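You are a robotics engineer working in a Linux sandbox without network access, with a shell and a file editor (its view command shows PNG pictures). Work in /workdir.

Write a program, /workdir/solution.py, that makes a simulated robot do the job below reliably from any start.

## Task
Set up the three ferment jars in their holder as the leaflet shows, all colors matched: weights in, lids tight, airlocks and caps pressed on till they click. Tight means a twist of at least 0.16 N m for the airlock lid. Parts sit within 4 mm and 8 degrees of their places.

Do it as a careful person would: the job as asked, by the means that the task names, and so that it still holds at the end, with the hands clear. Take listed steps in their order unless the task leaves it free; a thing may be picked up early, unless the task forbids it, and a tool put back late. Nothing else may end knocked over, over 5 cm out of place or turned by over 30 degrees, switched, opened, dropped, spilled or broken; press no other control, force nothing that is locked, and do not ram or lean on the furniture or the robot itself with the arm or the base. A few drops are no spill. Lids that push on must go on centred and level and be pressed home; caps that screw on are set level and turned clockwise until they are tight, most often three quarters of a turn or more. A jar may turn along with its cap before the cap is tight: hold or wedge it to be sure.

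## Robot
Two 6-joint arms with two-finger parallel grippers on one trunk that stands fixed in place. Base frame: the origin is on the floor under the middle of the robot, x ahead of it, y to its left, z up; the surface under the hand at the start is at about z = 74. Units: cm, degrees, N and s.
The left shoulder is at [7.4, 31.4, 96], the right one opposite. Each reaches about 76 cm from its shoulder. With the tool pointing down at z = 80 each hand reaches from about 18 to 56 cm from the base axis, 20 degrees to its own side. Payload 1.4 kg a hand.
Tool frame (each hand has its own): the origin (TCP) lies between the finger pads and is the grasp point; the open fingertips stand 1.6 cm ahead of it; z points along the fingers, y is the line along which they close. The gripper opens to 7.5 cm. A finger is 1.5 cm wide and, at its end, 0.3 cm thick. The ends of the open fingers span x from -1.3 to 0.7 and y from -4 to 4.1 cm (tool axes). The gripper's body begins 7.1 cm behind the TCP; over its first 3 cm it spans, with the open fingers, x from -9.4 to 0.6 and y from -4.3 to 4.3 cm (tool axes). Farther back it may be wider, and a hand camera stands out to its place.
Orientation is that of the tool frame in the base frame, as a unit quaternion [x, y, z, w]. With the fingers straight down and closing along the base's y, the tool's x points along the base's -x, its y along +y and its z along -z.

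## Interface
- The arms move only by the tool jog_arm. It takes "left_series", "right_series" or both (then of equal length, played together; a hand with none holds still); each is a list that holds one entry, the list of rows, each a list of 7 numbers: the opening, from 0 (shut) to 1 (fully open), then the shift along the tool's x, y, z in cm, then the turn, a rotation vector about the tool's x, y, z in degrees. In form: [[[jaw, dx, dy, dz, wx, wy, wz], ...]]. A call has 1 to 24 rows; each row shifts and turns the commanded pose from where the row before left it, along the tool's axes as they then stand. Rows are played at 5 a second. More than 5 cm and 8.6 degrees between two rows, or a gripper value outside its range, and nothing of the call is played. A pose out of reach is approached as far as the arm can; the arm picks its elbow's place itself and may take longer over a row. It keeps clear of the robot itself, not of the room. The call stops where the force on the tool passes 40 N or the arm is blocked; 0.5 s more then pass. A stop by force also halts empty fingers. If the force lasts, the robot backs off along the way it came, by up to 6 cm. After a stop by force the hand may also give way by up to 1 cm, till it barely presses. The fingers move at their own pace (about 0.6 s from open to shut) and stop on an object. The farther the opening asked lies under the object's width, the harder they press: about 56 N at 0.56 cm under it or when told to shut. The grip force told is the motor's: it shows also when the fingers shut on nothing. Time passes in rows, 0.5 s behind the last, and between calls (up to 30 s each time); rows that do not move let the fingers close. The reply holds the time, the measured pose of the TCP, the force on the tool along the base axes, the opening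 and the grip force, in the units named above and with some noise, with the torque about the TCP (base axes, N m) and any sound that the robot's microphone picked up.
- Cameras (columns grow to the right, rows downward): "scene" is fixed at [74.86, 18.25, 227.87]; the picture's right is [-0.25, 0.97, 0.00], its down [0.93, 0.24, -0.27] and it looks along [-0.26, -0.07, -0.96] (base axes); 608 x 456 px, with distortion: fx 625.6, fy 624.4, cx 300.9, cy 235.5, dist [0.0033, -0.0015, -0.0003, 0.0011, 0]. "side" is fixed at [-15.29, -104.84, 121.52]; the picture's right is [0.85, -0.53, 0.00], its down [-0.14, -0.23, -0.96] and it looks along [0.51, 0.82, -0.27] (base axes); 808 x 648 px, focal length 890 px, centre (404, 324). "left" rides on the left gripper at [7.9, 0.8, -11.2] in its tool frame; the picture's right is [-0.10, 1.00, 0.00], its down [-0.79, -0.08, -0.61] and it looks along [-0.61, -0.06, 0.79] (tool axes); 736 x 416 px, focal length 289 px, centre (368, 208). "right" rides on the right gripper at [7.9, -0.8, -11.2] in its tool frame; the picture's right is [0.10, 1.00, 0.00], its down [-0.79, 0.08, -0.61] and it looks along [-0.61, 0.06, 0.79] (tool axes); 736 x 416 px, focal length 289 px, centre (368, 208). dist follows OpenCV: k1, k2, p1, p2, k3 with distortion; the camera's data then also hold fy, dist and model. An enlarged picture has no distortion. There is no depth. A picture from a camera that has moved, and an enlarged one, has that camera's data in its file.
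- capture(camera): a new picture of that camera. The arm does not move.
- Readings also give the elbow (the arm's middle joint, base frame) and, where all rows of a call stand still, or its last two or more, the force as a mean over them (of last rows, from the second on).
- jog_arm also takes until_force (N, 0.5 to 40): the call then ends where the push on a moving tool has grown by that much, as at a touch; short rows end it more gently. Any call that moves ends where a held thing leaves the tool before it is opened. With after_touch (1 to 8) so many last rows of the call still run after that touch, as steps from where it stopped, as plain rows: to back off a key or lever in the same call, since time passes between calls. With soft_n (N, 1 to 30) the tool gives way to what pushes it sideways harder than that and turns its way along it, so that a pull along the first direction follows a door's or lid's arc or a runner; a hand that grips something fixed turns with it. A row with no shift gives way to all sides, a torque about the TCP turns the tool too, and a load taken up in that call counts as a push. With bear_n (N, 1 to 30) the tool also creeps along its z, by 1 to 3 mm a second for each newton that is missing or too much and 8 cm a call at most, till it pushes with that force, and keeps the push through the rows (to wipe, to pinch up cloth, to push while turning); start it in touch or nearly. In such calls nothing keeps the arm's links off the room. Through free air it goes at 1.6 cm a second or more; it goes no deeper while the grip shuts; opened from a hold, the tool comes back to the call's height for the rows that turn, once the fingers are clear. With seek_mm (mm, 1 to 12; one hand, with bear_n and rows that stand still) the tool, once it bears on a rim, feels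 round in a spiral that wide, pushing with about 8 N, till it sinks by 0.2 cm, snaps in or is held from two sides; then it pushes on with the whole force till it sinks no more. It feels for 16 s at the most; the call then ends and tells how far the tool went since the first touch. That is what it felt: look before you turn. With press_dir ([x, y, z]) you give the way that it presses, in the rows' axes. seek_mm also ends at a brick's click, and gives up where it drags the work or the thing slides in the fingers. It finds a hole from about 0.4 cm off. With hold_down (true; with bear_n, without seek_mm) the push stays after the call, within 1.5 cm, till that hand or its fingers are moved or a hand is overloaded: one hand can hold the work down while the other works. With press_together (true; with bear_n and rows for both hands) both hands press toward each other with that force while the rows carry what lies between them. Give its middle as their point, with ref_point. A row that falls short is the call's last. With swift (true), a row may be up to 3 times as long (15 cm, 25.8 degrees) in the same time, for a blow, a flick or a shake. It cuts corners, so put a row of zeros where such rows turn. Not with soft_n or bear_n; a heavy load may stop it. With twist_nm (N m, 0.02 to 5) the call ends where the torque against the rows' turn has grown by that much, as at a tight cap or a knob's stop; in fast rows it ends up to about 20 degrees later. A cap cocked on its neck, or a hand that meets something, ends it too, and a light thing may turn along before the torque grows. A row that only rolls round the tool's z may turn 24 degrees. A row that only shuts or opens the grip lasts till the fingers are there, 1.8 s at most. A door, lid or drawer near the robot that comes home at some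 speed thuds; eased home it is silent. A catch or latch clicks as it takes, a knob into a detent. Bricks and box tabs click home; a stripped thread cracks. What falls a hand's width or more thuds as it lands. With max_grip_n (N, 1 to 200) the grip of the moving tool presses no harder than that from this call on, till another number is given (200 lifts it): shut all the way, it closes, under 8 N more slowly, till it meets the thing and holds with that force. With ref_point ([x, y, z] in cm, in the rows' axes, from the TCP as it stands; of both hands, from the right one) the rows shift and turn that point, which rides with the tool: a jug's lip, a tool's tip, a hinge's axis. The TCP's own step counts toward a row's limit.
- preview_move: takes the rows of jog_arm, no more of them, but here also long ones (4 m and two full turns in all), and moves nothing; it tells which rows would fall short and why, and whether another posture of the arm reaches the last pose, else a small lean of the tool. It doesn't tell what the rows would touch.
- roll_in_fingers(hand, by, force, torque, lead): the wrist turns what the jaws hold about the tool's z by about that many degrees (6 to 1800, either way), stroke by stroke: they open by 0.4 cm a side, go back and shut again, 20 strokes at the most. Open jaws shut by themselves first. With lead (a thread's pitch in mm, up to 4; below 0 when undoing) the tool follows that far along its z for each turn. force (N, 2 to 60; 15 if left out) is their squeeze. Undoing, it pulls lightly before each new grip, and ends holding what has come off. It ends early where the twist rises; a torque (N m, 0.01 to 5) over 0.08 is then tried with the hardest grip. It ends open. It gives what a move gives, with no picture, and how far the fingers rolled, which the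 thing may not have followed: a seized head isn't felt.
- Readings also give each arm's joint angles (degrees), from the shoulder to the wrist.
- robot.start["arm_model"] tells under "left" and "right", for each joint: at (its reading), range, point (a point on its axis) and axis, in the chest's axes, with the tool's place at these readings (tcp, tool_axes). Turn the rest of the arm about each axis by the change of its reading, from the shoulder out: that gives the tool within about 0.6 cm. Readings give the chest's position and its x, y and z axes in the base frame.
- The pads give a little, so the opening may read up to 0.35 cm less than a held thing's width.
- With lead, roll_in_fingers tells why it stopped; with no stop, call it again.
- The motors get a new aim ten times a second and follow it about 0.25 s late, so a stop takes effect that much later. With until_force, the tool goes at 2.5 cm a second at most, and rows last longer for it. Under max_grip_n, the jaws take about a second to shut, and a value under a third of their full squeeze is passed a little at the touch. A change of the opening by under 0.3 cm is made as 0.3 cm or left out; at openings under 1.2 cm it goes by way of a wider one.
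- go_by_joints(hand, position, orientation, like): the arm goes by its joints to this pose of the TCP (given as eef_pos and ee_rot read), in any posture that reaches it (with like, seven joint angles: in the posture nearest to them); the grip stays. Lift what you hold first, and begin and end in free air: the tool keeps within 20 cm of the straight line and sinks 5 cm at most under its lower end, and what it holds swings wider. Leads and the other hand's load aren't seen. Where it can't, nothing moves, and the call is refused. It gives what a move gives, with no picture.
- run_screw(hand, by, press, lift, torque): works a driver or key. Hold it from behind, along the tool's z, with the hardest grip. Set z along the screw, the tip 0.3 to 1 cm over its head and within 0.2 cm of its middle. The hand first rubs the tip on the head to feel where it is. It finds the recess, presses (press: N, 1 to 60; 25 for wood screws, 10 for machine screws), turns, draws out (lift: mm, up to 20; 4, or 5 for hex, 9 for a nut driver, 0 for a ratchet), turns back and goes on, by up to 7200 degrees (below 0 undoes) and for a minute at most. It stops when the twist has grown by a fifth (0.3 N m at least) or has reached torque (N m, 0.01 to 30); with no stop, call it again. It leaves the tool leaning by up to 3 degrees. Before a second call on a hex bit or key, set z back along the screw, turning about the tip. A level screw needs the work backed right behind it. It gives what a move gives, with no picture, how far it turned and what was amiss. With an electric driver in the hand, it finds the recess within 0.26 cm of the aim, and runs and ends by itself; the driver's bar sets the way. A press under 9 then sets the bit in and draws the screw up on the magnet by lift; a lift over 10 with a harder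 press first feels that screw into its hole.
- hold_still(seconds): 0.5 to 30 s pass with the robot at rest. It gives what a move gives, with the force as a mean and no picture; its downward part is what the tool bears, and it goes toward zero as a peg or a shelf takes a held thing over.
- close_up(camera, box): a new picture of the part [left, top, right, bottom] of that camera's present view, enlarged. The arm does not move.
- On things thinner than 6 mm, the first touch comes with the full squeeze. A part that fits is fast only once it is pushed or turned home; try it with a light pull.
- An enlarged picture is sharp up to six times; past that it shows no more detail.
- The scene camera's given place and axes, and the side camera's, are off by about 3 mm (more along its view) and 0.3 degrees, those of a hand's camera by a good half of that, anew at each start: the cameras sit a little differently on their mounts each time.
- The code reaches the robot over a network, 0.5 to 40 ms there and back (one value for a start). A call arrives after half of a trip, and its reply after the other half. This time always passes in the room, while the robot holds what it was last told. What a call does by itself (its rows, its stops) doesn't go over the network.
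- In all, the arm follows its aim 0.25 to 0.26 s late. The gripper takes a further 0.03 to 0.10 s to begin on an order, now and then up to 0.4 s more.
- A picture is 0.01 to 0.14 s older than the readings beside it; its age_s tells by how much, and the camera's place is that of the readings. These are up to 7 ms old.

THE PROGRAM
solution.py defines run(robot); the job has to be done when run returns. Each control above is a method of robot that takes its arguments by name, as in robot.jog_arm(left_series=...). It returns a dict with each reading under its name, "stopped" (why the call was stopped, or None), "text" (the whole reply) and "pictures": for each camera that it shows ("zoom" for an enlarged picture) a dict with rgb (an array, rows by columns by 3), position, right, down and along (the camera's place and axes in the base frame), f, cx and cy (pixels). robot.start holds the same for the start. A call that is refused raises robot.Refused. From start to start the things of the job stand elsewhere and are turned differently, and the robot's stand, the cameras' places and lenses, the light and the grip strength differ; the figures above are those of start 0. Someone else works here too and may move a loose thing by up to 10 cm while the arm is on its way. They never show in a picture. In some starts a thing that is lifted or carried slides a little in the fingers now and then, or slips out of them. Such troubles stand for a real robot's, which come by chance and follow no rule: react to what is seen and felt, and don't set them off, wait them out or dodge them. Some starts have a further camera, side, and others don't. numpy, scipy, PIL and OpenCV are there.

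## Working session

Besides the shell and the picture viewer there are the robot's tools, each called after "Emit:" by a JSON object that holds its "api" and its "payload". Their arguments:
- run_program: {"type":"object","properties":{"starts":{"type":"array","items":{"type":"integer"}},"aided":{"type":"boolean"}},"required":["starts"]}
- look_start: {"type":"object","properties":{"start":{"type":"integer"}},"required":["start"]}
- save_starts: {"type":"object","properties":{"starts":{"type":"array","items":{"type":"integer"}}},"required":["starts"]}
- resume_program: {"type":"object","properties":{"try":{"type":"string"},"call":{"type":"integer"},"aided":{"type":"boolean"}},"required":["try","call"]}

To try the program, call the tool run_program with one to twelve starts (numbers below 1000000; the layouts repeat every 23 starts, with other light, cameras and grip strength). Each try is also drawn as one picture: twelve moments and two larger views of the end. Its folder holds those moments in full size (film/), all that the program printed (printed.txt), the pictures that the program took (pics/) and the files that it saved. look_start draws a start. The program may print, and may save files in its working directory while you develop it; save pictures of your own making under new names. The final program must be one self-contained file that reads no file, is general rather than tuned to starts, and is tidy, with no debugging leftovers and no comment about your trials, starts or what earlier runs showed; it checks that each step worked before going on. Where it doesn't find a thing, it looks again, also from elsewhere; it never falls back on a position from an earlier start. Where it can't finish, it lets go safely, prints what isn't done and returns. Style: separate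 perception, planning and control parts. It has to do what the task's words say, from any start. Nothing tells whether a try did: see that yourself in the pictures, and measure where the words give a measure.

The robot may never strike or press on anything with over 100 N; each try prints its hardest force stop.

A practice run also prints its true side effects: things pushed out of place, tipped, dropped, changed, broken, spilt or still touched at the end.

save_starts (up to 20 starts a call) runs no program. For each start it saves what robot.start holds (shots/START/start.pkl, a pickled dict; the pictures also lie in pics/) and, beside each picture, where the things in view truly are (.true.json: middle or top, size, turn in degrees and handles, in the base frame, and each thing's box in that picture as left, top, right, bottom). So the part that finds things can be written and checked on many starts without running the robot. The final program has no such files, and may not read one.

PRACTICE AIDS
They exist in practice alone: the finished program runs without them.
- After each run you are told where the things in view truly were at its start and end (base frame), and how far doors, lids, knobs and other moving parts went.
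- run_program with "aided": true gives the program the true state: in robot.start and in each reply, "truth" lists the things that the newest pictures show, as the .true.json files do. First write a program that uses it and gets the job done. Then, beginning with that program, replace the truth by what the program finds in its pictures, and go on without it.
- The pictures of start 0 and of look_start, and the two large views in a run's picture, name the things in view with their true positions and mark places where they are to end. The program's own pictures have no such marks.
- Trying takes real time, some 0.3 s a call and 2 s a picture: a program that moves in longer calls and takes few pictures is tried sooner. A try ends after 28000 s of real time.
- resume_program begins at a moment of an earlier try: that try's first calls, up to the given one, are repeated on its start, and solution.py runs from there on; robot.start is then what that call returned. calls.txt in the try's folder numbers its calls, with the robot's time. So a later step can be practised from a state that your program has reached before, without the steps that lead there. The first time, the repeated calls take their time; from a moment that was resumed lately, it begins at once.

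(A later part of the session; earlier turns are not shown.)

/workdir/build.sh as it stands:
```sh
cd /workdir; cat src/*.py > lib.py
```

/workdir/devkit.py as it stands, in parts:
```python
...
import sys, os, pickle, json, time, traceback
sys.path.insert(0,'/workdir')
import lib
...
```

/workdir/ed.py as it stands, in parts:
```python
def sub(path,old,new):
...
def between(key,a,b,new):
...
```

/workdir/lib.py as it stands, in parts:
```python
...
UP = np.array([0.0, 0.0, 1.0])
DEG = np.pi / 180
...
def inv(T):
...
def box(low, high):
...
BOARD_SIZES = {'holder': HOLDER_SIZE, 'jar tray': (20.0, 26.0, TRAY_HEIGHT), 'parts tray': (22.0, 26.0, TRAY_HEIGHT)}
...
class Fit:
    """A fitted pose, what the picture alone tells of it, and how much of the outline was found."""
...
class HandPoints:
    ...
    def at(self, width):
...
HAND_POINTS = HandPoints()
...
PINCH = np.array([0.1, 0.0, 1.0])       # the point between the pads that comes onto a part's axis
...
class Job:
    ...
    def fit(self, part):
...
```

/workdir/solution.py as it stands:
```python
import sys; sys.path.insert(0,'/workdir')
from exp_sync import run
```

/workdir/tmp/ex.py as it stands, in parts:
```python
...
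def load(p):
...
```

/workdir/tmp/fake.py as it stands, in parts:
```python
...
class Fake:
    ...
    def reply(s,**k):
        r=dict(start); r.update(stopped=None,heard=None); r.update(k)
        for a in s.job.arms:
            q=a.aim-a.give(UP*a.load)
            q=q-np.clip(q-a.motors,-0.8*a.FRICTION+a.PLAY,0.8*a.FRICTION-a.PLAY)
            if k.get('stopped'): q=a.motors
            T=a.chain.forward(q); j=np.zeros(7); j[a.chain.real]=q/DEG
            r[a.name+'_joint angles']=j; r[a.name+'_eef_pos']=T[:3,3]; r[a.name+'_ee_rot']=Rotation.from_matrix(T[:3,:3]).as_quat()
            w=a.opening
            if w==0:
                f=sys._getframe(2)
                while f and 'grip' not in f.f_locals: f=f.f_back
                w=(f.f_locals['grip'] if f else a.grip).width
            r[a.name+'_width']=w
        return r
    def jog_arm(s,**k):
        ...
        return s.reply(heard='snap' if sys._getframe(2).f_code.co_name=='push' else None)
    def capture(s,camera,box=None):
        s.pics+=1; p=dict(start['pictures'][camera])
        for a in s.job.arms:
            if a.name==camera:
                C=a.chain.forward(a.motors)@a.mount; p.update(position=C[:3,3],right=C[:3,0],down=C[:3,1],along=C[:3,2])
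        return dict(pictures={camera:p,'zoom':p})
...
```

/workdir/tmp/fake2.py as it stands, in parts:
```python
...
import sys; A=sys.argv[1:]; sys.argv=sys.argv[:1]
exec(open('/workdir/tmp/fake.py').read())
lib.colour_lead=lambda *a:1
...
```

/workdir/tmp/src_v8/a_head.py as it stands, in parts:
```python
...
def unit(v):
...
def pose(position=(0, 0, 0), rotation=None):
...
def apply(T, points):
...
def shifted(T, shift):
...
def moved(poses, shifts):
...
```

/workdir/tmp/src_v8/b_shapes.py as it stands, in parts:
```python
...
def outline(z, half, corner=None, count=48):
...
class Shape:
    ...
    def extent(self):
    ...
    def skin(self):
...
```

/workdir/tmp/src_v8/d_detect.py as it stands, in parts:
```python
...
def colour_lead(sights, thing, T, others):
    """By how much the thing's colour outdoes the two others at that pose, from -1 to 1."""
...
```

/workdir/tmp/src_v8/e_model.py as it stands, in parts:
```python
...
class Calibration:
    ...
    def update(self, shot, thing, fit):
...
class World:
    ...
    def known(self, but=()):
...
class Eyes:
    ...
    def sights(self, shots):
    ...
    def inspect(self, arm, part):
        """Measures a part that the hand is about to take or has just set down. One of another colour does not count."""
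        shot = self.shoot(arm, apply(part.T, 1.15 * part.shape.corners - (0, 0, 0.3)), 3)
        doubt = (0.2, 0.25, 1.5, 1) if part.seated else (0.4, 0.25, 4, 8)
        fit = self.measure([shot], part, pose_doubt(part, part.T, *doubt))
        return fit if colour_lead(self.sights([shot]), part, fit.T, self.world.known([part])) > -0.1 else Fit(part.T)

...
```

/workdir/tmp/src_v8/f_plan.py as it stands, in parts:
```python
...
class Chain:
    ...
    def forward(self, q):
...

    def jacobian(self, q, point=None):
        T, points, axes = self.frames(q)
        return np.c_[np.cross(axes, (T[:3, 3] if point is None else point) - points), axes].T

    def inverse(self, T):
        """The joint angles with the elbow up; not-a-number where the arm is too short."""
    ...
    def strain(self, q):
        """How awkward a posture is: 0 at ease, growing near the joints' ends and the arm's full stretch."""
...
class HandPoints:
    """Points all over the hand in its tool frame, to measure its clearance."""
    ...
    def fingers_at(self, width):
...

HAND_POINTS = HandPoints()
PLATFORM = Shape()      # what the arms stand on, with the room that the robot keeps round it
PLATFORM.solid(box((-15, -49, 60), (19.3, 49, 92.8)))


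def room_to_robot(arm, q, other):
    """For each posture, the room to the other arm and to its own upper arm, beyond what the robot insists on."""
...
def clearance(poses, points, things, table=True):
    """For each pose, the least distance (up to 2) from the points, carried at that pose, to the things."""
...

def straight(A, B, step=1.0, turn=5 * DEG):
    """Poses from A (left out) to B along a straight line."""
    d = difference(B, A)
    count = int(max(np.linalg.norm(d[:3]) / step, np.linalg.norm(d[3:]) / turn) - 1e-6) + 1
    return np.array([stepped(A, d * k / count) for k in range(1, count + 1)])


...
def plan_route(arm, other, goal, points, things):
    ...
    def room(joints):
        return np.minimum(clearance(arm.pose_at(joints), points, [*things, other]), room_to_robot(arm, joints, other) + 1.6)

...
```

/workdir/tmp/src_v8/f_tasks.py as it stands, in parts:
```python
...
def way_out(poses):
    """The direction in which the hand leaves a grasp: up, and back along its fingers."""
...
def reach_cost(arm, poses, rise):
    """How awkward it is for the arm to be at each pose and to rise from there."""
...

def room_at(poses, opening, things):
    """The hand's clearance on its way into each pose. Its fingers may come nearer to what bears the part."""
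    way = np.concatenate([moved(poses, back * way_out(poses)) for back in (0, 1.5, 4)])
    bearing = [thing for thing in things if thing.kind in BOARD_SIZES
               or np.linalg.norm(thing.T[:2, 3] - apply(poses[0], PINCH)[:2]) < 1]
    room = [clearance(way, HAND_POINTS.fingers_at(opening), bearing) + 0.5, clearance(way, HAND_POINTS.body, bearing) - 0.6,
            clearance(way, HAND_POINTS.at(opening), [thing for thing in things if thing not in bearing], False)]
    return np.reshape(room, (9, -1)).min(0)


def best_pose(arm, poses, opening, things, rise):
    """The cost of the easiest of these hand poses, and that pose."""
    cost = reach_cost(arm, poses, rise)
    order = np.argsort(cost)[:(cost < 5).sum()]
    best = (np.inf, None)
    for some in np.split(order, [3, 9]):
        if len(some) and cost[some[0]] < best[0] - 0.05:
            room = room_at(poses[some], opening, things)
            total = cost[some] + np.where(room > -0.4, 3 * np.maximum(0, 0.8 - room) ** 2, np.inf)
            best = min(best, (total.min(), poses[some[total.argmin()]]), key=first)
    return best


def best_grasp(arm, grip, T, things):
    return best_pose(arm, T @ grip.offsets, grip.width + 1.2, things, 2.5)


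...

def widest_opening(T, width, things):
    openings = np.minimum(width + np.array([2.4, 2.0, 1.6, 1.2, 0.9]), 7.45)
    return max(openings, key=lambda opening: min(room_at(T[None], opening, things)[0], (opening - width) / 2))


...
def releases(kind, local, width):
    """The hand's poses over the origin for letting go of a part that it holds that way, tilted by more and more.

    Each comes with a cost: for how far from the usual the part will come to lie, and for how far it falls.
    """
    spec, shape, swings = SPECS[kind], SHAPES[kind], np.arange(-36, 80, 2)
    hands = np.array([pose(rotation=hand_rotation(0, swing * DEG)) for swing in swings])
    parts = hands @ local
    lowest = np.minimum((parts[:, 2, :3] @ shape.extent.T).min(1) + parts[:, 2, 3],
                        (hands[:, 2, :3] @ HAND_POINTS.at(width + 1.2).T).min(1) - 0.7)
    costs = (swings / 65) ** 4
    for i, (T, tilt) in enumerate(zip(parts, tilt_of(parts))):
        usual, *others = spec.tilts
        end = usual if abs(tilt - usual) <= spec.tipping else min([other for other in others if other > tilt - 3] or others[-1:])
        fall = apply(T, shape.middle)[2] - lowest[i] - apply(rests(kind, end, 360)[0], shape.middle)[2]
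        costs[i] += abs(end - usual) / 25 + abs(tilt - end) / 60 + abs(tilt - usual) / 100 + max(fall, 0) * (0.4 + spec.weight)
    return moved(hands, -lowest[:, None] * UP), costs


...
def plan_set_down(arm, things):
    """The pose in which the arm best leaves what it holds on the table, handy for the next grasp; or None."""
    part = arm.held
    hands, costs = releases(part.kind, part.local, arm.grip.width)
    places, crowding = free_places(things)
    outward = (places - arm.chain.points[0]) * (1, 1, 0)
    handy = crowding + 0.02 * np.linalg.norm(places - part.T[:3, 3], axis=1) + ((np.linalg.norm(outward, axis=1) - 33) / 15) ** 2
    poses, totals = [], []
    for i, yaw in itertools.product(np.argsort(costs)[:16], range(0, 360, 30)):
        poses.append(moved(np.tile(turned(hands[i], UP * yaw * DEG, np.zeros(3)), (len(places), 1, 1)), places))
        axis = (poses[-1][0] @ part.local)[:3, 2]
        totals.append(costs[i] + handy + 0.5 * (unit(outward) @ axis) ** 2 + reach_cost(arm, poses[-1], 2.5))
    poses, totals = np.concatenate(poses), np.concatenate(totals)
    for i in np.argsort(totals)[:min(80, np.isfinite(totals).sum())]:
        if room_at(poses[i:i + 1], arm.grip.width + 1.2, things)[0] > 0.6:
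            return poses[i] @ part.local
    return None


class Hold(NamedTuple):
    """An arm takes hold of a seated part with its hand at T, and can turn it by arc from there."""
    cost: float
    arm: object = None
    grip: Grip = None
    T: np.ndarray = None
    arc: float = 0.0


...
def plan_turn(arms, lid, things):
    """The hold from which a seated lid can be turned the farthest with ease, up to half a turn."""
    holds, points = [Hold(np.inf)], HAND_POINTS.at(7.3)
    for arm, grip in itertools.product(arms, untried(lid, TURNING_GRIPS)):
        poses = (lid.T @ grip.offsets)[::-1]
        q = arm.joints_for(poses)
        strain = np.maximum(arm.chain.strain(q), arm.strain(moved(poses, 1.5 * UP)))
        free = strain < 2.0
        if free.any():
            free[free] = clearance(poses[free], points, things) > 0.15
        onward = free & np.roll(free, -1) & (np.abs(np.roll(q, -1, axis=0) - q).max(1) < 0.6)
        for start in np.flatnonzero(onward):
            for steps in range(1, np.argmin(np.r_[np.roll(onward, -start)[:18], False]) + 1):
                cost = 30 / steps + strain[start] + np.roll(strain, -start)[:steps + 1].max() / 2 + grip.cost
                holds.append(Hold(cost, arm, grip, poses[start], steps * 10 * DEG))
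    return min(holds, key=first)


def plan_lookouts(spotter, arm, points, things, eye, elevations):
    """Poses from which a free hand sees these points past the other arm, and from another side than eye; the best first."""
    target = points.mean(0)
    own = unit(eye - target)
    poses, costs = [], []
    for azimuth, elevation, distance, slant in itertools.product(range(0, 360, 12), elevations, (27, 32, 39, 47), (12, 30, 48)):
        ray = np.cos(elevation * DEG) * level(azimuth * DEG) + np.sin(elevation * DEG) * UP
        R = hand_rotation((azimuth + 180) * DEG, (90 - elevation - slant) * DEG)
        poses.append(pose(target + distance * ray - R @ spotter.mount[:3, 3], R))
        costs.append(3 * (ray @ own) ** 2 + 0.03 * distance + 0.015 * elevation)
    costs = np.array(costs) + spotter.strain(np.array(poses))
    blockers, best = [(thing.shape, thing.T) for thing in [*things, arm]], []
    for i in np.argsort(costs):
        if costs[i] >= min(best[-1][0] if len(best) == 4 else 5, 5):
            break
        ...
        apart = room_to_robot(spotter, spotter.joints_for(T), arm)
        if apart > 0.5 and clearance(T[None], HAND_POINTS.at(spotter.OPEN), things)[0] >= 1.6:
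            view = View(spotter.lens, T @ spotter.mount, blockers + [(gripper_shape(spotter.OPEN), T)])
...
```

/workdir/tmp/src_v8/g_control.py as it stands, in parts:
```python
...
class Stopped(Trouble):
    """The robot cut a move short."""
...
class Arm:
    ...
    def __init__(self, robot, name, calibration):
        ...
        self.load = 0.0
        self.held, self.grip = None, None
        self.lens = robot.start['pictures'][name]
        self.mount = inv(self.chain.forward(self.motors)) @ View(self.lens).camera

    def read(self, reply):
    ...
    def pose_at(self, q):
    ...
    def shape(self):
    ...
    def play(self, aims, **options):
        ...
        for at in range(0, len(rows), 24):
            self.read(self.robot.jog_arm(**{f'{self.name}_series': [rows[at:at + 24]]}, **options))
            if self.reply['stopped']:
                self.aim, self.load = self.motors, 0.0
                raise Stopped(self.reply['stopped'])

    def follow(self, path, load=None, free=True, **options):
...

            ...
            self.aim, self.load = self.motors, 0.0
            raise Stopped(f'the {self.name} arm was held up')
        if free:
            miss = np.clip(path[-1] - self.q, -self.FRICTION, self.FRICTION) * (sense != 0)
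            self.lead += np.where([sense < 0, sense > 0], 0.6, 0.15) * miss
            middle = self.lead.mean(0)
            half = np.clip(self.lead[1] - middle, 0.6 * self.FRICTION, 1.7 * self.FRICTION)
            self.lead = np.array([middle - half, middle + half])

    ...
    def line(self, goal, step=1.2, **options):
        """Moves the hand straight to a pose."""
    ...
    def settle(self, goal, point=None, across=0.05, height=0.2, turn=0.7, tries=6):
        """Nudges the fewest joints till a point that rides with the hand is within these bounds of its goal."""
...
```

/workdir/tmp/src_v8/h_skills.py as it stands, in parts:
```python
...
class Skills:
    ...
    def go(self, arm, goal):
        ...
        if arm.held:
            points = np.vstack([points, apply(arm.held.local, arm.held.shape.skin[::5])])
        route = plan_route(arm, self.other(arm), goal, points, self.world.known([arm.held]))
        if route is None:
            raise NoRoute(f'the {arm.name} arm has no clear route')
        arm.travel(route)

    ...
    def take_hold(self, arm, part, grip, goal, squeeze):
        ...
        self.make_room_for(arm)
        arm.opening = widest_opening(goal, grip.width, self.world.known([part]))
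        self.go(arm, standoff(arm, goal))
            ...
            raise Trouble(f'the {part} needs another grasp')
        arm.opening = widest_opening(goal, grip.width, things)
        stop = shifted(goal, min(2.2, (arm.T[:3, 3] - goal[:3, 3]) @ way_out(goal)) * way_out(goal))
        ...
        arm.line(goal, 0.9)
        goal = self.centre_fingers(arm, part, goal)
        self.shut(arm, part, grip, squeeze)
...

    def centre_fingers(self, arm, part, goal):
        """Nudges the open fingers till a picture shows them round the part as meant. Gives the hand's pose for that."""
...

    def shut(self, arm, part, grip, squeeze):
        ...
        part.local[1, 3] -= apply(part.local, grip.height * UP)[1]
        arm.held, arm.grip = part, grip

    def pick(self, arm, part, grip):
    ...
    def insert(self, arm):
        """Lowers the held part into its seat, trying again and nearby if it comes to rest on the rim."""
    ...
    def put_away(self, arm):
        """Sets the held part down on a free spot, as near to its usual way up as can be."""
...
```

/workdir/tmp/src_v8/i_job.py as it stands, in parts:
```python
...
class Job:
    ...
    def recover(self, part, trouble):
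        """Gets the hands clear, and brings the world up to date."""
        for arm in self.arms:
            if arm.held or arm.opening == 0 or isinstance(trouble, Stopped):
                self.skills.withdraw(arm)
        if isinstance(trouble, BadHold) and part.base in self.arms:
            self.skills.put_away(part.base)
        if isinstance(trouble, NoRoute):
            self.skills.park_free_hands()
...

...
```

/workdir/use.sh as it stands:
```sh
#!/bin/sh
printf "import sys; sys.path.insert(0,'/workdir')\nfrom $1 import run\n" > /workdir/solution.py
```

```bash
cd /workdir && cat > tmp/e30.py <<'EOF'
import sys; sys.path.insert(0,'/workdir')
from ed import sub, between
# wrist model
sub('p','''    def jacobian(self, q, point=None):''','''    def wrists(self, poses):
        """For each pose of the tool, that of the wrist's bracket: z along it, x towards the motor that stands out."""
        centre = poses[:, :3, :3] @ apply(inv(self.tool), self.wrist) + poses[:, :3, 3]
        side, z = unit(np.cross(centre - self.points[0], UP)), poses[:, :3, 2]
        along = unit(z - side * (z * side).sum(1, keepdims=True))
        wrists = poses.copy()
        wrists[:, :3] = np.stack([np.cross(side, along), side, along, centre], -1)
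        return wrists

    def jacobian(self, q, point=None):''')
sub('p','''HAND_POINTS = HandPoints()
''','''HAND_POINTS = HandPoints()
WRIST_POINTS = np.vstack([outline(x, radius, count=10)[:, ::-1] for x, radius in ((3.5, 3.1), (6.3, 3.1), (9.2, 3.1), (9.2, 1.2))]
                         + [outline(y, 4, count=10)[:, [0, 2, 1]] - 7.4 * UP for y in (-3, 0, 3)] + [box((4, -2, -6), (6, 2, -4))])
SIGHT_LINE = np.linspace((7, 0, -10), (1.5, 0, -1.5), 8)       # from the hand's camera towards the fingertips
''')
sub('p','''def straight(A, B''','''def arm_clearance(arm, poses, points, things):
    """The same for points on the hand together with the wrist behind it."""
    return np.minimum(clearance(poses, points, things), clearance(arm.chain.wrists(poses), WRIST_POINTS, things))


def straight(A, B''')
sub('p','''        return np.minimum(clearance(arm.pose_at(joints), points, [*things, other]), room_to_robot(arm, joints, other) + 1.6)''',
'''        return np.minimum(arm_clearance(arm, arm.pose_at(joints), points, [*things, other]), room_to_robot(arm, joints, other) + 1.6)''')
between('t','def room_at(','def best_grasp(','''def room_at(arm, poses, opening, things):
    """The hand's clearance on its way into each pose. Its fingers may come nearer to what bears the part."""
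    way = np.concatenate([moved(poses, back * way_out(poses)) for back in (0, 1.5, 4)])
    bearing = [thing for thing in things if thing.kind in BOARD_SIZES
               or np.linalg.norm(thing.T[:2, 3] - apply(poses[0], PINCH)[:2]) < 1]
    room = [clearance(way, HAND_POINTS.fingers_at(opening), bearing) + 0.5, clearance(way, HAND_POINTS.body, bearing) - 0.6,
            clearance(way, HAND_POINTS.at(opening), [thing for thing in things if thing not in bearing], False),
            clearance(arm.chain.wrists(way), WRIST_POINTS, things) - 0.6]
    return np.reshape(room, (12, -1)).min(0)


def crowding_cost(arm, poses, opening, things):
    """What each pose costs for the little room that the hand has there, and for things in its camera's view."""
    room, view = room_at(arm, poses, opening, things), clearance(poses, SIGHT_LINE, things, False)
    return np.where(room > -0.4, 3 * np.maximum(0, 0.8 - room) ** 2, np.inf) + 2 * np.clip(0.3 - view, 0, 1.2)


def best_pose(arm, poses, opening, things, rise):
    """The cost of the easiest of these hand poses, and that pose."""
    cost = reach_cost(arm, poses, rise)
    order = np.argsort(cost)[:(cost < 5).sum()]
    best = (np.inf, None)
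    for some in np.split(order, [3, 9]):
        if len(some) and cost[some[0]] < best[0] - 0.05:
            total = cost[some] + crowding_cost(arm, poses[some], opening, things)
            best = min(best, (total.min(), poses[some[total.argmin()]]), key=first)
    return best


''')
sub('t','def widest_opening(T, width, things):','def widest_opening(arm, T, width, things):')
sub('t','min(room_at(T[None], opening, things)[0]','min(room_at(arm, T[None], opening, things)[0]')
sub('t','''    lowest = np.minimum((parts[:, 2, :3] @ shape.extent.T).min(1) + parts[:, 2, 3],
                        (hands[:, 2, :3] @ HAND_POINTS.at(width + 1.2).T).min(1) - 0.7)''',
'''    lowest = np.min([(parts[:, 2, :3] @ shape.extent.T).min(1) + parts[:, 2, 3],
                     (hands[:, 2, :3] @ HAND_POINTS.fingers_at(width + 1.2).T).min(1) - 0.7,
                     (hands[:, 2, :3] @ HAND_POINTS.body.T).min(1) - 1.3], axis=0)''')
between('t','''    for i in np.argsort(totals)[:min(80,''','class Hold','''    best = (np.inf, None)
    for i in np.argsort(totals)[:500]:
        if totals[i] < best[0] - 0.05:
            cost = totals[i] + crowding_cost(arm, poses[i:i + 1], arm.grip.width + 1.2, things)[0]
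            best = min(best, (cost, poses[i] @ part.local), key=first)
    return best[1]


''')
sub('t','''            free[free] = clearance(poses[free], points, things) > 0.15''','''            free[free] = np.minimum(clearance(poses[free], points, things),
                                    clearance(arm.chain.wrists(poses[free]), WRIST_POINTS, things) - 0.8) > 0.15''')
sub('t','''clearance(T[None], HAND_POINTS.at(spotter.OPEN), things)[0] >= 1.6''','''arm_clearance(spotter, T[None], HAND_POINTS.at(spotter.OPEN), things)[0] >= 1.6''')
# control
sub('g','''        self.held, self.grip = None, None
''','''        self.held, self.grip, self.setbacks = None, None, 0
''')
sub('g','''            self.read(self.robot.jog_arm(**{f'{self.name}_series': [rows[at:at + 24]]}, **options))
            if self.reply['stopped']:
                self.aim, self.load = self.motors, 0.0
                raise Stopped(self.reply['stopped'])
''','''            self.heed(self.robot.jog_arm(**{f'{self.name}_series': [rows[at:at + 24]]}, **options))

    def anchor(self):
        """Tells the robot the aim outright: rows only add to its own, which a stop of either arm sets back."""
        T, angles = self.chain.forward(self.aim), np.array(self.reply[f'{self.name}_joint angles'], float)
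        with contextlib.suppress(self.robot.Refused):
            self.heed(self.robot.go_by_joints(hand=self.name, position=T[:3, 3].tolist(), like=angles.tolist(),
                                              orientation=Rotation.from_matrix(T[:3, :3]).as_quat().tolist()))

    def heed(self, reply):
        self.read(reply)
        if reply['stopped']:
            self.aim, self.load = self.motors, 0.0
            raise Stopped(reply['stopped'])
''')
sub('g','''            raise Stopped(f'the {self.name} arm was held up')
''','''            raise Stopped(f'the {self.name} arm was held up')
        if free and 'leant on' in self.reply['text']:
            raise Stopped('an arm has touched something')
''')
sub('g','''            middle = self.lead.mean(0)
            half = np.clip(self.lead[1] - middle, 0.6 * self.FRICTION, 1.7 * self.FRICTION)''','''            middle = np.clip(self.lead.mean(0), -0.8 * DEG, 0.8 * DEG)
            half = np.clip(np.diff(self.lead, axis=0)[0] / 2, 0.6 * self.FRICTION, 1.7 * self.FRICTION)''')
sub('h','''            points = np.vstack([points, apply(arm.held.local, arm.held.shape.skin[::5])])
''','''            points = np.vstack([points, apply(arm.held.local, arm.held.shape.skin[::5])])
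        else:
            arm.anchor()
''')
sub('h','widest_opening(goal, grip.width, self.world.known([part]))','widest_opening(arm, goal, grip.width, self.world.known([part]))')
between('h','''        arm.opening = widest_opening(goal, grip.width, things)''','''        goal = self.centre_fingers''','''        arm.opening = widest_opening(arm, goal, grip.width, things)
        self.approach(arm, goal)
''')
sub('h','''    def centre_fingers(self''','''    def approach(self, arm, goal):
        """Brings the hand into line behind a pose, and in along that line."""
        way = way_out(goal)
        back = (arm.T[:3, 3] - goal[:3, 3]) @ way
        behind, near = shifted(goal, max(back, 2.2) * way), shifted(goal, 2.2 * way)
        if np.isfinite(arm.strain(behind)) and np.linalg.norm(apply(behind, PINCH) - apply(arm.T, PINCH)) > 0.8:
            arm.line(behind, 0.9)
        if back < 2.2 and not np.isfinite(arm.strain(near)):
            near = shifted(goal, back * way)
        arm.line(near, 0.9)
        arm.settle(near, apply(near, PINCH), 0.18, 0.4, 1.2, 3)
        arm.line(goal, 0.9)

    def centre_fingers(self''')
sub('h','''        arm.held, arm.grip = part, grip
''','''        arm.held, arm.grip, arm.setbacks = part, grip, 0
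''')
sub('j','''        if isinstance(trouble, BadHold) and part.base in self.arms:
            self.skills.put_away(part.base)
''','''        if part.base in self.arms and (isinstance(trouble, BadHold) or part.base.setbacks > 2):
            self.skills.put_away(part.base)
''')
sub('j','''        for arm in self.arms:
            if arm.held or arm.opening == 0''','''        for arm in self.arms:
            arm.setbacks += 1
            if arm.held or arm.opening == 0''')
sub('e','''        """Measures a part that the hand is about to take or has just set down. One of another colour does not count."""''',
'''        """Measures a part that the hand is about to take or has just set down. A glimpse or another colour does not count."""''')
sub('e','''        return fit if colour_lead(self.sights([shot]), part, fit.T, self.world.known([part])) > -0.1 else Fit(part.T)''',
'''        seen = fit.length > 6 and colour_lead(self.sights([shot]), part, fit.T, self.world.known([part])) > -0.1
        return fit if seen else Fit(part.T)''')
EOF
python tmp/e30.py && sh build.sh && python - <<'EOF'
import sys; sys.path.insert(0,'/workdir')
from devkit import *
import glob
print(WRIST_POINTS.shape, WRIST_POINTS.min(0),WRIST_POINTS.max(0))
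job,c=pickle.load(open('runs/027_start168/ck_705.pkl','rb'))
w=job.world; arm=job.arms[1]
seated=[t for t in w.known() if t.base is w.holder and t.kind in ('jar','lid')]
for f in sorted(glob.glob('runs/027_start168/pics/6[3-9]*_right.json')+glob.glob('runs/027_start168/pics/6[3-9]*_zoom.json')):
    d=json.load(open(f)); cam=pose(d['position'],np.column_stack([d[k] for k in ('right','down','along')]))
    T=cam@inv(arm.mount); q=arm.chain.inverse(T)
    if np.isfinite(q).all():
        P=arm.pose_at(q)[None]; W=arm.chain.wrists(P)
        print(f[-14:],np.round(q/DEG),clearance(W,WRIST_POINTS,seated),np.linalg.det(W[0]))
EOF
grep leant runs/027_start168/dev.txt | sed -E 's/ODD.*up to/ /' | tr '\n' ' '
```

```text
(78, 3) [ -3.8  -3.1 -11.4] [9.2  3.1  2.95]
/631_zoom.json [ 59. -19. 114.  41. 107.  14.] [2.] 0.9999999999978266
/640_zoom.json [ 59. -19. 114.  41. 107.  14.] [2.] 0.9999999999978263
643_right.json [  9.  52.  70.  30.  79. -24.] [2.] 0.9999999999979111
/644_zoom.json [  9.  52.  70.  30.  79. -24.] [2.] 0.9999999999979111
/650_zoom.json [ 13.  56.  73.  20.  89. -24.] [2.] 0.9999999999979586
655_right.json [ 19.  20. 133.  27.  59. -71.] [2.] 0.9999999999975878
/656_zoom.json [ 19.  20. 133.  27.  59. -71.] [2.] 0.9999999999975877
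/662_zoom.json [ 14.  17. 129.  37.  59. -77.] [2.] 0.999999999997575
664_right.json [ 53.  41. 104.  64. 111. -35.] [-0.35] 0.9999999999977905
/665_zoom.json [ 53.  41. 104.  64. 111. -35.] [-0.35] 0.9999999999977899
677_right.json [ 48.  43. 101.  65. 102. -46.] [-0.02] 0.9999999999978975
/678_zoom.json [ 48.  43. 101.  65. 102. -46.] [-0.02] 0.9999999999978968
/685_zoom.json [ 51.  40. 109.  49. 108. -39.] [0.01] 0.9999999999978406
/689_zoom.json [ 51.  40. 109.  49. 108. -39.] [-0.04] 0.9999999999978403
/693_zoom.json [ 51.  40. 109.  49. 108. -39.] [-0.28] 0.999999999997839
697_right.json [ 56.  43. 100.  70. 112. -34.] [-0.31] 0.9999999999977892
/698_zoom.json [ 56.  43. 100.  70. 112. -34.] [-0.32] 0.9999999999977889
[613 924s]   7 N': ''} [616 926s]   19 N': ''} [617 927s]   18 N': ''} [618 928s]   29 N': ''} [619 929s]   29 N': ''} [620 930s]   5 N': ''} [621 931s]   4 N': ''} [623 933s]   5 N': ''} [624 934s]   5 N': ''} [625 936s]   4 N': ''} [629 940s]   6 N': ''} [630 940s]   7 N': ''} [631 941s]   14 N': ''} [632 942s]   17 N': ''} [633 943s]   18 N': ''} [634 944s]   18 N': ''} [636 945s]   20 N': ''} [637 946s]   21 N': ''} [638 946s]   22 N': ''} [640 948s]   22 N': ''} [641 948s]   22 N': ''} [642 949s]   23 N': ''} [644 951s]   24 N': ''} [645 953s]   23 N': ''} [648 955s]   34 N': '', 'hardest press of base, trunk or arm so far': '34 N'} [649 956s]   34 N': '', 'hardest press of base, trunk or arm so far': '34 N'} [650 957s]   10 N': '', 'hardest press of base, trunk or arm so far': '34 N'} [651 958s]   8 N': '', 'hardest press of base, trunk or arm so far': '34 N'} [652 959s]   7 N': '', 'hardest press of base, trunk or arm so far': '34 N'} [653 960s]   7 N': '', 'hardest press of base, trunk or arm so far': '34 N'} [654 962s]   19 N': '', 'hardest press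 of base, trunk or arm so far': '34 N'} [657 964s]   30 N': '', 'hardest press of base, trunk or arm so far': '34 N'} [658 965s]   30 N': '', 'hardest press of base, trunk or arm so far': '34 N'} [659 966s]   42 N': '', 'hardest press of base, trunk or arm so far': '42 N', 'stopped in row 5 (right hand)': 'the arm was blocked (forearm on something outside); the commanded pose is now the measured one'} [660 967s]   5 N': '', 'hardest press of base, trunk or arm so far': '42 N'} [661 968s]   5 N': '', 'hardest press of base, trunk or arm so far': '42 N'} [662 970s]   4 N': '', 'hardest press of base, trunk or arm so far': '42 N'} [663 971s]   13 N': '', 'hardest press of base, trunk or arm so far': '42 N'} [664 972s]   13 N': '', 'hardest press of base, trunk or arm so far': '42 N'} [665 973s]   12 N': '', 'hardest press of base, trunk or arm so far': '42 N'} 
```

```bash
cd /workdir && cat > tmp/e31.py <<'EOF'
import sys; sys.path.insert(0,'/workdir')
from ed import sub, between
between('h','''        way = way_out(goal)
''','''        arm.line(near, 0.9)''','''        back = (arm.T[:3, 3] - goal[:3, 3]) @ way_out(goal)
        behind, near = (shifted(goal, distance * way_out(goal)) for distance in (back, min(back, 2.2)))
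        if np.linalg.norm(apply(behind, PINCH) - apply(arm.T, PINCH)) > 0.8:
            arm.line(behind, 0.9)
''')
EOF
python tmp/e31.py && sh build.sh && python - <<'EOF'
s=open('/workdir/tmp/fake.py').read()
s=s.replace("r=dict(start); r.update(stopped=None,heard=None)","r=dict(start); r.update(stopped=None,heard=None,text='')")
s=s.replace("    def capture(s,camera","    Refused=KeyError\n    def go_by_joints(s,**k): s.calls+=1; s.rows+=1; return s.reply()\n    def capture(s,camera")
open('/workdir/tmp/fake.py','w').write(s)
EOF
grep -n "class Fake\|import\|exec" tmp/fake2.py | head; export OMP_NUM_THREADS=1 OPENBLAS_NUM_THREADS=1; (python tmp/fake.py 7t 11t 12t 13t 14t > tmp/f1.txt 2>&1 &  python tmp/fake.py 15t 16t 17t 18t 1t > tmp/f2.txt 2>&1; wait); cat tmp/f1.txt tmp/f2.txt
```

```text
2:import sys; A=sys.argv[1:]; sys.argv=sys.argv[:1]
3:exec(open('/workdir/tmp/fake.py').read())
  turn left 30 150 J3 63;  turn left 10 180 J3 82;  turn left 10 180 J3 99;All three jars are set up.
7t 604 calls 3223 rows 225 pics sim 947 s cpu 89
  turn left 40 130 J3 63;  turn left 10 180 J3 79;  turn left 10 180 J3 105;All three jars are set up.
11t 586 calls 3168 rows 219 pics sim 927 s cpu 80
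  turn left 55 100 J3 65;  turn left 35 140 J3 69;  turn left 10 180 J3 86;All three jars are set up.
12t 582 calls 3053 rows 219 pics sim 902 s cpu 81
  turn left 50 90 J3 65;  turn left 40 120 J3 65;  turn right 10 180 J3 65;All three jars are set up.
13t 585 calls 3052 rows 225 pics sim 903 s cpu 88
  turn left 50 110 J3 65;  turn left 10 180 J3 58;  turn left 10 180 J3 95;All three jars are set up.
14t 610 calls 3258 rows 225 pics sim 957 s cpu 74
  turn left 40 120 J3 69;  turn left 10 180 J3 80;  turn left 10 180 J3 110;All three jars are set up.
15t 591 calls 3137 rows 219 pics sim 923 s cpu 85
  turn left 40 110 J3 67;  turn left 10 180 J3 70;  turn left 10 180 J3 100;All three jars are set up.
16t 610 calls 3177 rows 225 pics sim 940 s cpu 79
  turn left 35 150 J3 63;  turn left 10 180 J3 84;  turn left 10 180 J3 106;All three jars are set up.
17t 590 calls 3145 rows 219 pics sim 924 s cpu 85
  turn left 35 140 J3 65;  turn left 10 180 J3 87;  turn left 10 180 J3 115;All three jars are set up.
18t 606 calls 3186 rows 225 pics sim 940 s cpu 87
  turn left 40 120 J3 67;  turn left 10 180 J3 77;  turn left 10 180 J3 106;All three jars are set up.
1t 613 calls 3140 rows 225 pics sim 934 s cpu 83
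```

```bash
cd /workdir && cat tmp/fake2.py | sed -n 3,40p; export OMP_NUM_THREADS=1 OPENBLAS_NUM_THREADS=1; ./L 027_start168 824 2000 'look' | grep -v "line_up\|lower" | head -14
```

```text
exec(open('/workdir/tmp/fake.py').read())
lib.colour_lead=lambda *a:1
for s in A:
    R=Fake(); job=R.job=Job(R); w=job.world
    for t,P in zip(w.things,pickle.load(open(f'/workdir/tmp/world{s}.pkl','rb'))): t.T=P
    def lower(arm,goal,f=job.skills.lower): f(arm,goal); arm.line(goal); return 0
    job.skills.lower=lower
    rng=np.random.default_rng(int(s.rstrip('t')))
    def lose(self,fallen=False):
        t=tilt_of(self.T); sp=SPECS[self.kind]; end=0 if t<sp.tipping else min(sp.tilts[1:],key=lambda o:abs(o-t))
        self.T=shifted(min(rests(self.kind,end,5),key=lambda T:angle_between(T[:3,2],self.T[:3,2])),np.r_[self.T[:2,3],TABLE])
    Thing.lose=lose
    def ex(self,shots,part): lose(part); part.upset=False; print('   examined',[s.camera.name for s in shots])
    Eyes.examine=ex
    for kind,tilt in (('jar',90),('jar',90),('lid',180),('lid',152),('cap',180),('weight',130)):
        part=w.parts[kind][1]; keep=part.T; part.tried.clear(); t0=time.time()
        places,_=free_places(w.known([part])); ways=rests(kind,tilt,15)
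        part.T=shifted(ways[rng.integers(len(ways))],places[rng.integers(len(places))]+(rng.uniform(0,6),0,0)); out=[f'{kind} {tilt} at {part.T[:2,3].round()} axis {part.T[:2,2].round(1)}']
        part.upset=True
        for _ in range(5):
            if part.upset: job.skills.examine(part)
            if not part.overturned: break
            try: job.advance(part); out.append('%.0f@%s'%(tilt_of(part.T),part.T[:2,3].round()))
            except Trouble as t:
                out.append(str(t))
                for a in job.arms:
                    if a.held: job.skills.release(a)
        print(s,*out,'%.0fs'%(time.time()-t0),flush=True); part.T=keep
[824 1224s] EXAMINED purple cap ['scene', 'right', 'left'] before est-true [-0.07 0.04 -0.11] tilt 89/90 after est-true [-0.13 -0.06 0.01] tilt 90/90
[824 1224s] HOLD purple cap right h0.6 t-60 at [39.18 -32.33 76.71]
[834 1249s] centre_fingers purple cap shift [-0.03 0.06 0.04] miss [0. -0.14 -0.16] turn 0.3 q [11. 26. 130. 7. 123. 22.]
[835 1251s] shut purple cap w 3.78 grip 34.5 est-true [-0.21 -0.24 -0.02] tilt 92/90
[837 1253s] SETDOWN [28.81 -15. 75.32]
[854 1280s] EXAMINED purple cap ['scene', 'right', 'left'] before est-true [-0.22 -0.25 0.92] tilt 27/180 after est-true [-0.17 -0.12 -0.14] tilt 177/180
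[854 1280s] HOLD purple cap right h0.6 t142 at [28.62 -14.85 75.22]
[873 1311s] centre_fingers purple cap shift [-0.02 -0.06 -0.23] miss [0.07 0.05 0.4] turn 0.0 q [36. 65. 74. 78. 91. -7.]
[874 1312s] shut purple cap w 3.78 grip 34.0 est-true [0.22 -0.17 -0.07] tilt 176/179
[876 1314s] PRINT purple cap: there is no room to set the purple cap down
[877 1317s] PRINT purple cap: the purple cap cannot be fitted as it is held
[878 1318s] PRINT purple cap: the purple cap cannot be fitted as it is held
[879 1320s] PRINT purple cap: the purple cap cannot be fitted as it is held
[879 1320s] PRINT purple cap: the purple cap cannot be fitted as it is held
```

```bash
cd /workdir && sed -i 's/def ex(self,shots,part): lose/def ex(self,shots,part,guess): lose/' tmp/fake2.py; sed -i "s/('cap',180),/('cap',180),('cap',90),/" tmp/fake2.py; export OMP_NUM_THREADS=1 OPENBLAS_NUM_THREADS=1; (python tmp/fake2.py 7t 11t > tmp/f1.txt 2>&1 &  python tmp/fake2.py 15t 3t > tmp/f2.txt 2>&1; wait); cat tmp/f1.txt tmp/f2.txt | grep -v examined | cut -c1-220
```

```text
7t jar 90 at [35. 43.] axis [ 0.9 -0.5] 6@[34. 50.] 4s
7t jar 90 at [46. 46.] axis [-1.  -0.3] 2@[34. 50.] 3s
7t lid 180 at [ 34. -30.] axis [0. 0.] 91@[29. 15.] 20@[ 29. -15.] 9s
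7t lid 152 at [44. 50.] axis [-0.1  0.5] 54@[34. 50.] 6s
7t cap 180 at [ 34. -35.] axis [0. 0.] 92@[ 39. -35.] 35@[ 39. -35.] 9s
7t cap 90 at [30. 25.] axis [0.9 0.5] 30@[34. 20.] 6s
7t weight 130 at [36. 19.] axis [-0.4  0.7] 47@[34. 20.] 8s
11t jar 90 at [ 48. -39.] axis [0.7 0.7] 3@[ 49. -35.] 4s
11t jar 90 at [34. 28.] axis [-0.9 -0.5] 90@[34. 20.] 1@[34. 24.] 8s
11t lid 180 at [35. -5.] axis [0. 0.] 91@[29.  0.] 47@[29. -5.] 11s
11t lid 152 at [40. -0.] axis [0.3 0.3] 90@[29.  0.] 47@[29. -5.] 13s
11t cap 180 at [ 45. -35.] axis [0. 0.] 92@[ 39. -35.] 14@[ 39. -35.] 10s
11t cap 90 at [51.  0.] axis [ 1.  -0.3] 50@[34. -5.] 7s
11t weight 130 at [42. -0.] axis [0.5 0.5] 49@[29. -5.] 7s
15t jar 90 at [29. 33.] axis [ 0.9 -0.5] 0@[39. 34.] 4s
15t jar 90 at [ 28. -20.] axis [0.3 1. ] 1@[ 29. -10.] 3s
15t lid 180 at [30.  0.] axis [0. 0.] 93@[29. -0.] 17@[29. -5.] 10s
15t lid 152 at [51. 50.] axis [-0.5 -0.1] 151@[29. 50.] 55@[29. 50.] 15s
15t cap 180 at [32. 30.] axis [0. 0.] 93@[39. 35.] 29@[39. 35.] 10s
15t cap 90 at [54. 49.] axis [0. 1.] 92@[29. 50.] 13@[29. 50.] 12s
15t weight 130 at [47. 45.] axis [0.7 0.4] 91@[39. 40.] 24@[39. 40.] 9s
3t jar 90 at [ 29. -20.] axis [ 0.3 -1. ] 1@[34. -9.] 5s
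3t jar 90 at [35. 30.] axis [0.5 0.9] 4@[34. 19.] 5s
3t lid 180 at [ 32. -30.] axis [0. 0.] 93@[ 34. -20.] 16@[ 34. -20.] 10s
3t lid 152 at [50. 25.] axis [0.4 0.2] 91@[34. 25.] 15@[34. 20.] 11s
3t cap 180 at [48. 20.] axis [0. 0.] 92@[39. 20.] 14@[34. 20.] 10s
3t cap 90 at [ 31. -30.] axis [1. 0.] 22@[ 39. -35.] 6s
3t weight 130 at [36. 25.] axis [ 0.5 -0.5] 50@[39. 20.] 6s
```

```bash
cd /workdir && cp -r src tmp/src_v9 && ./use.sh exp_full
```

```text
(no output)
```

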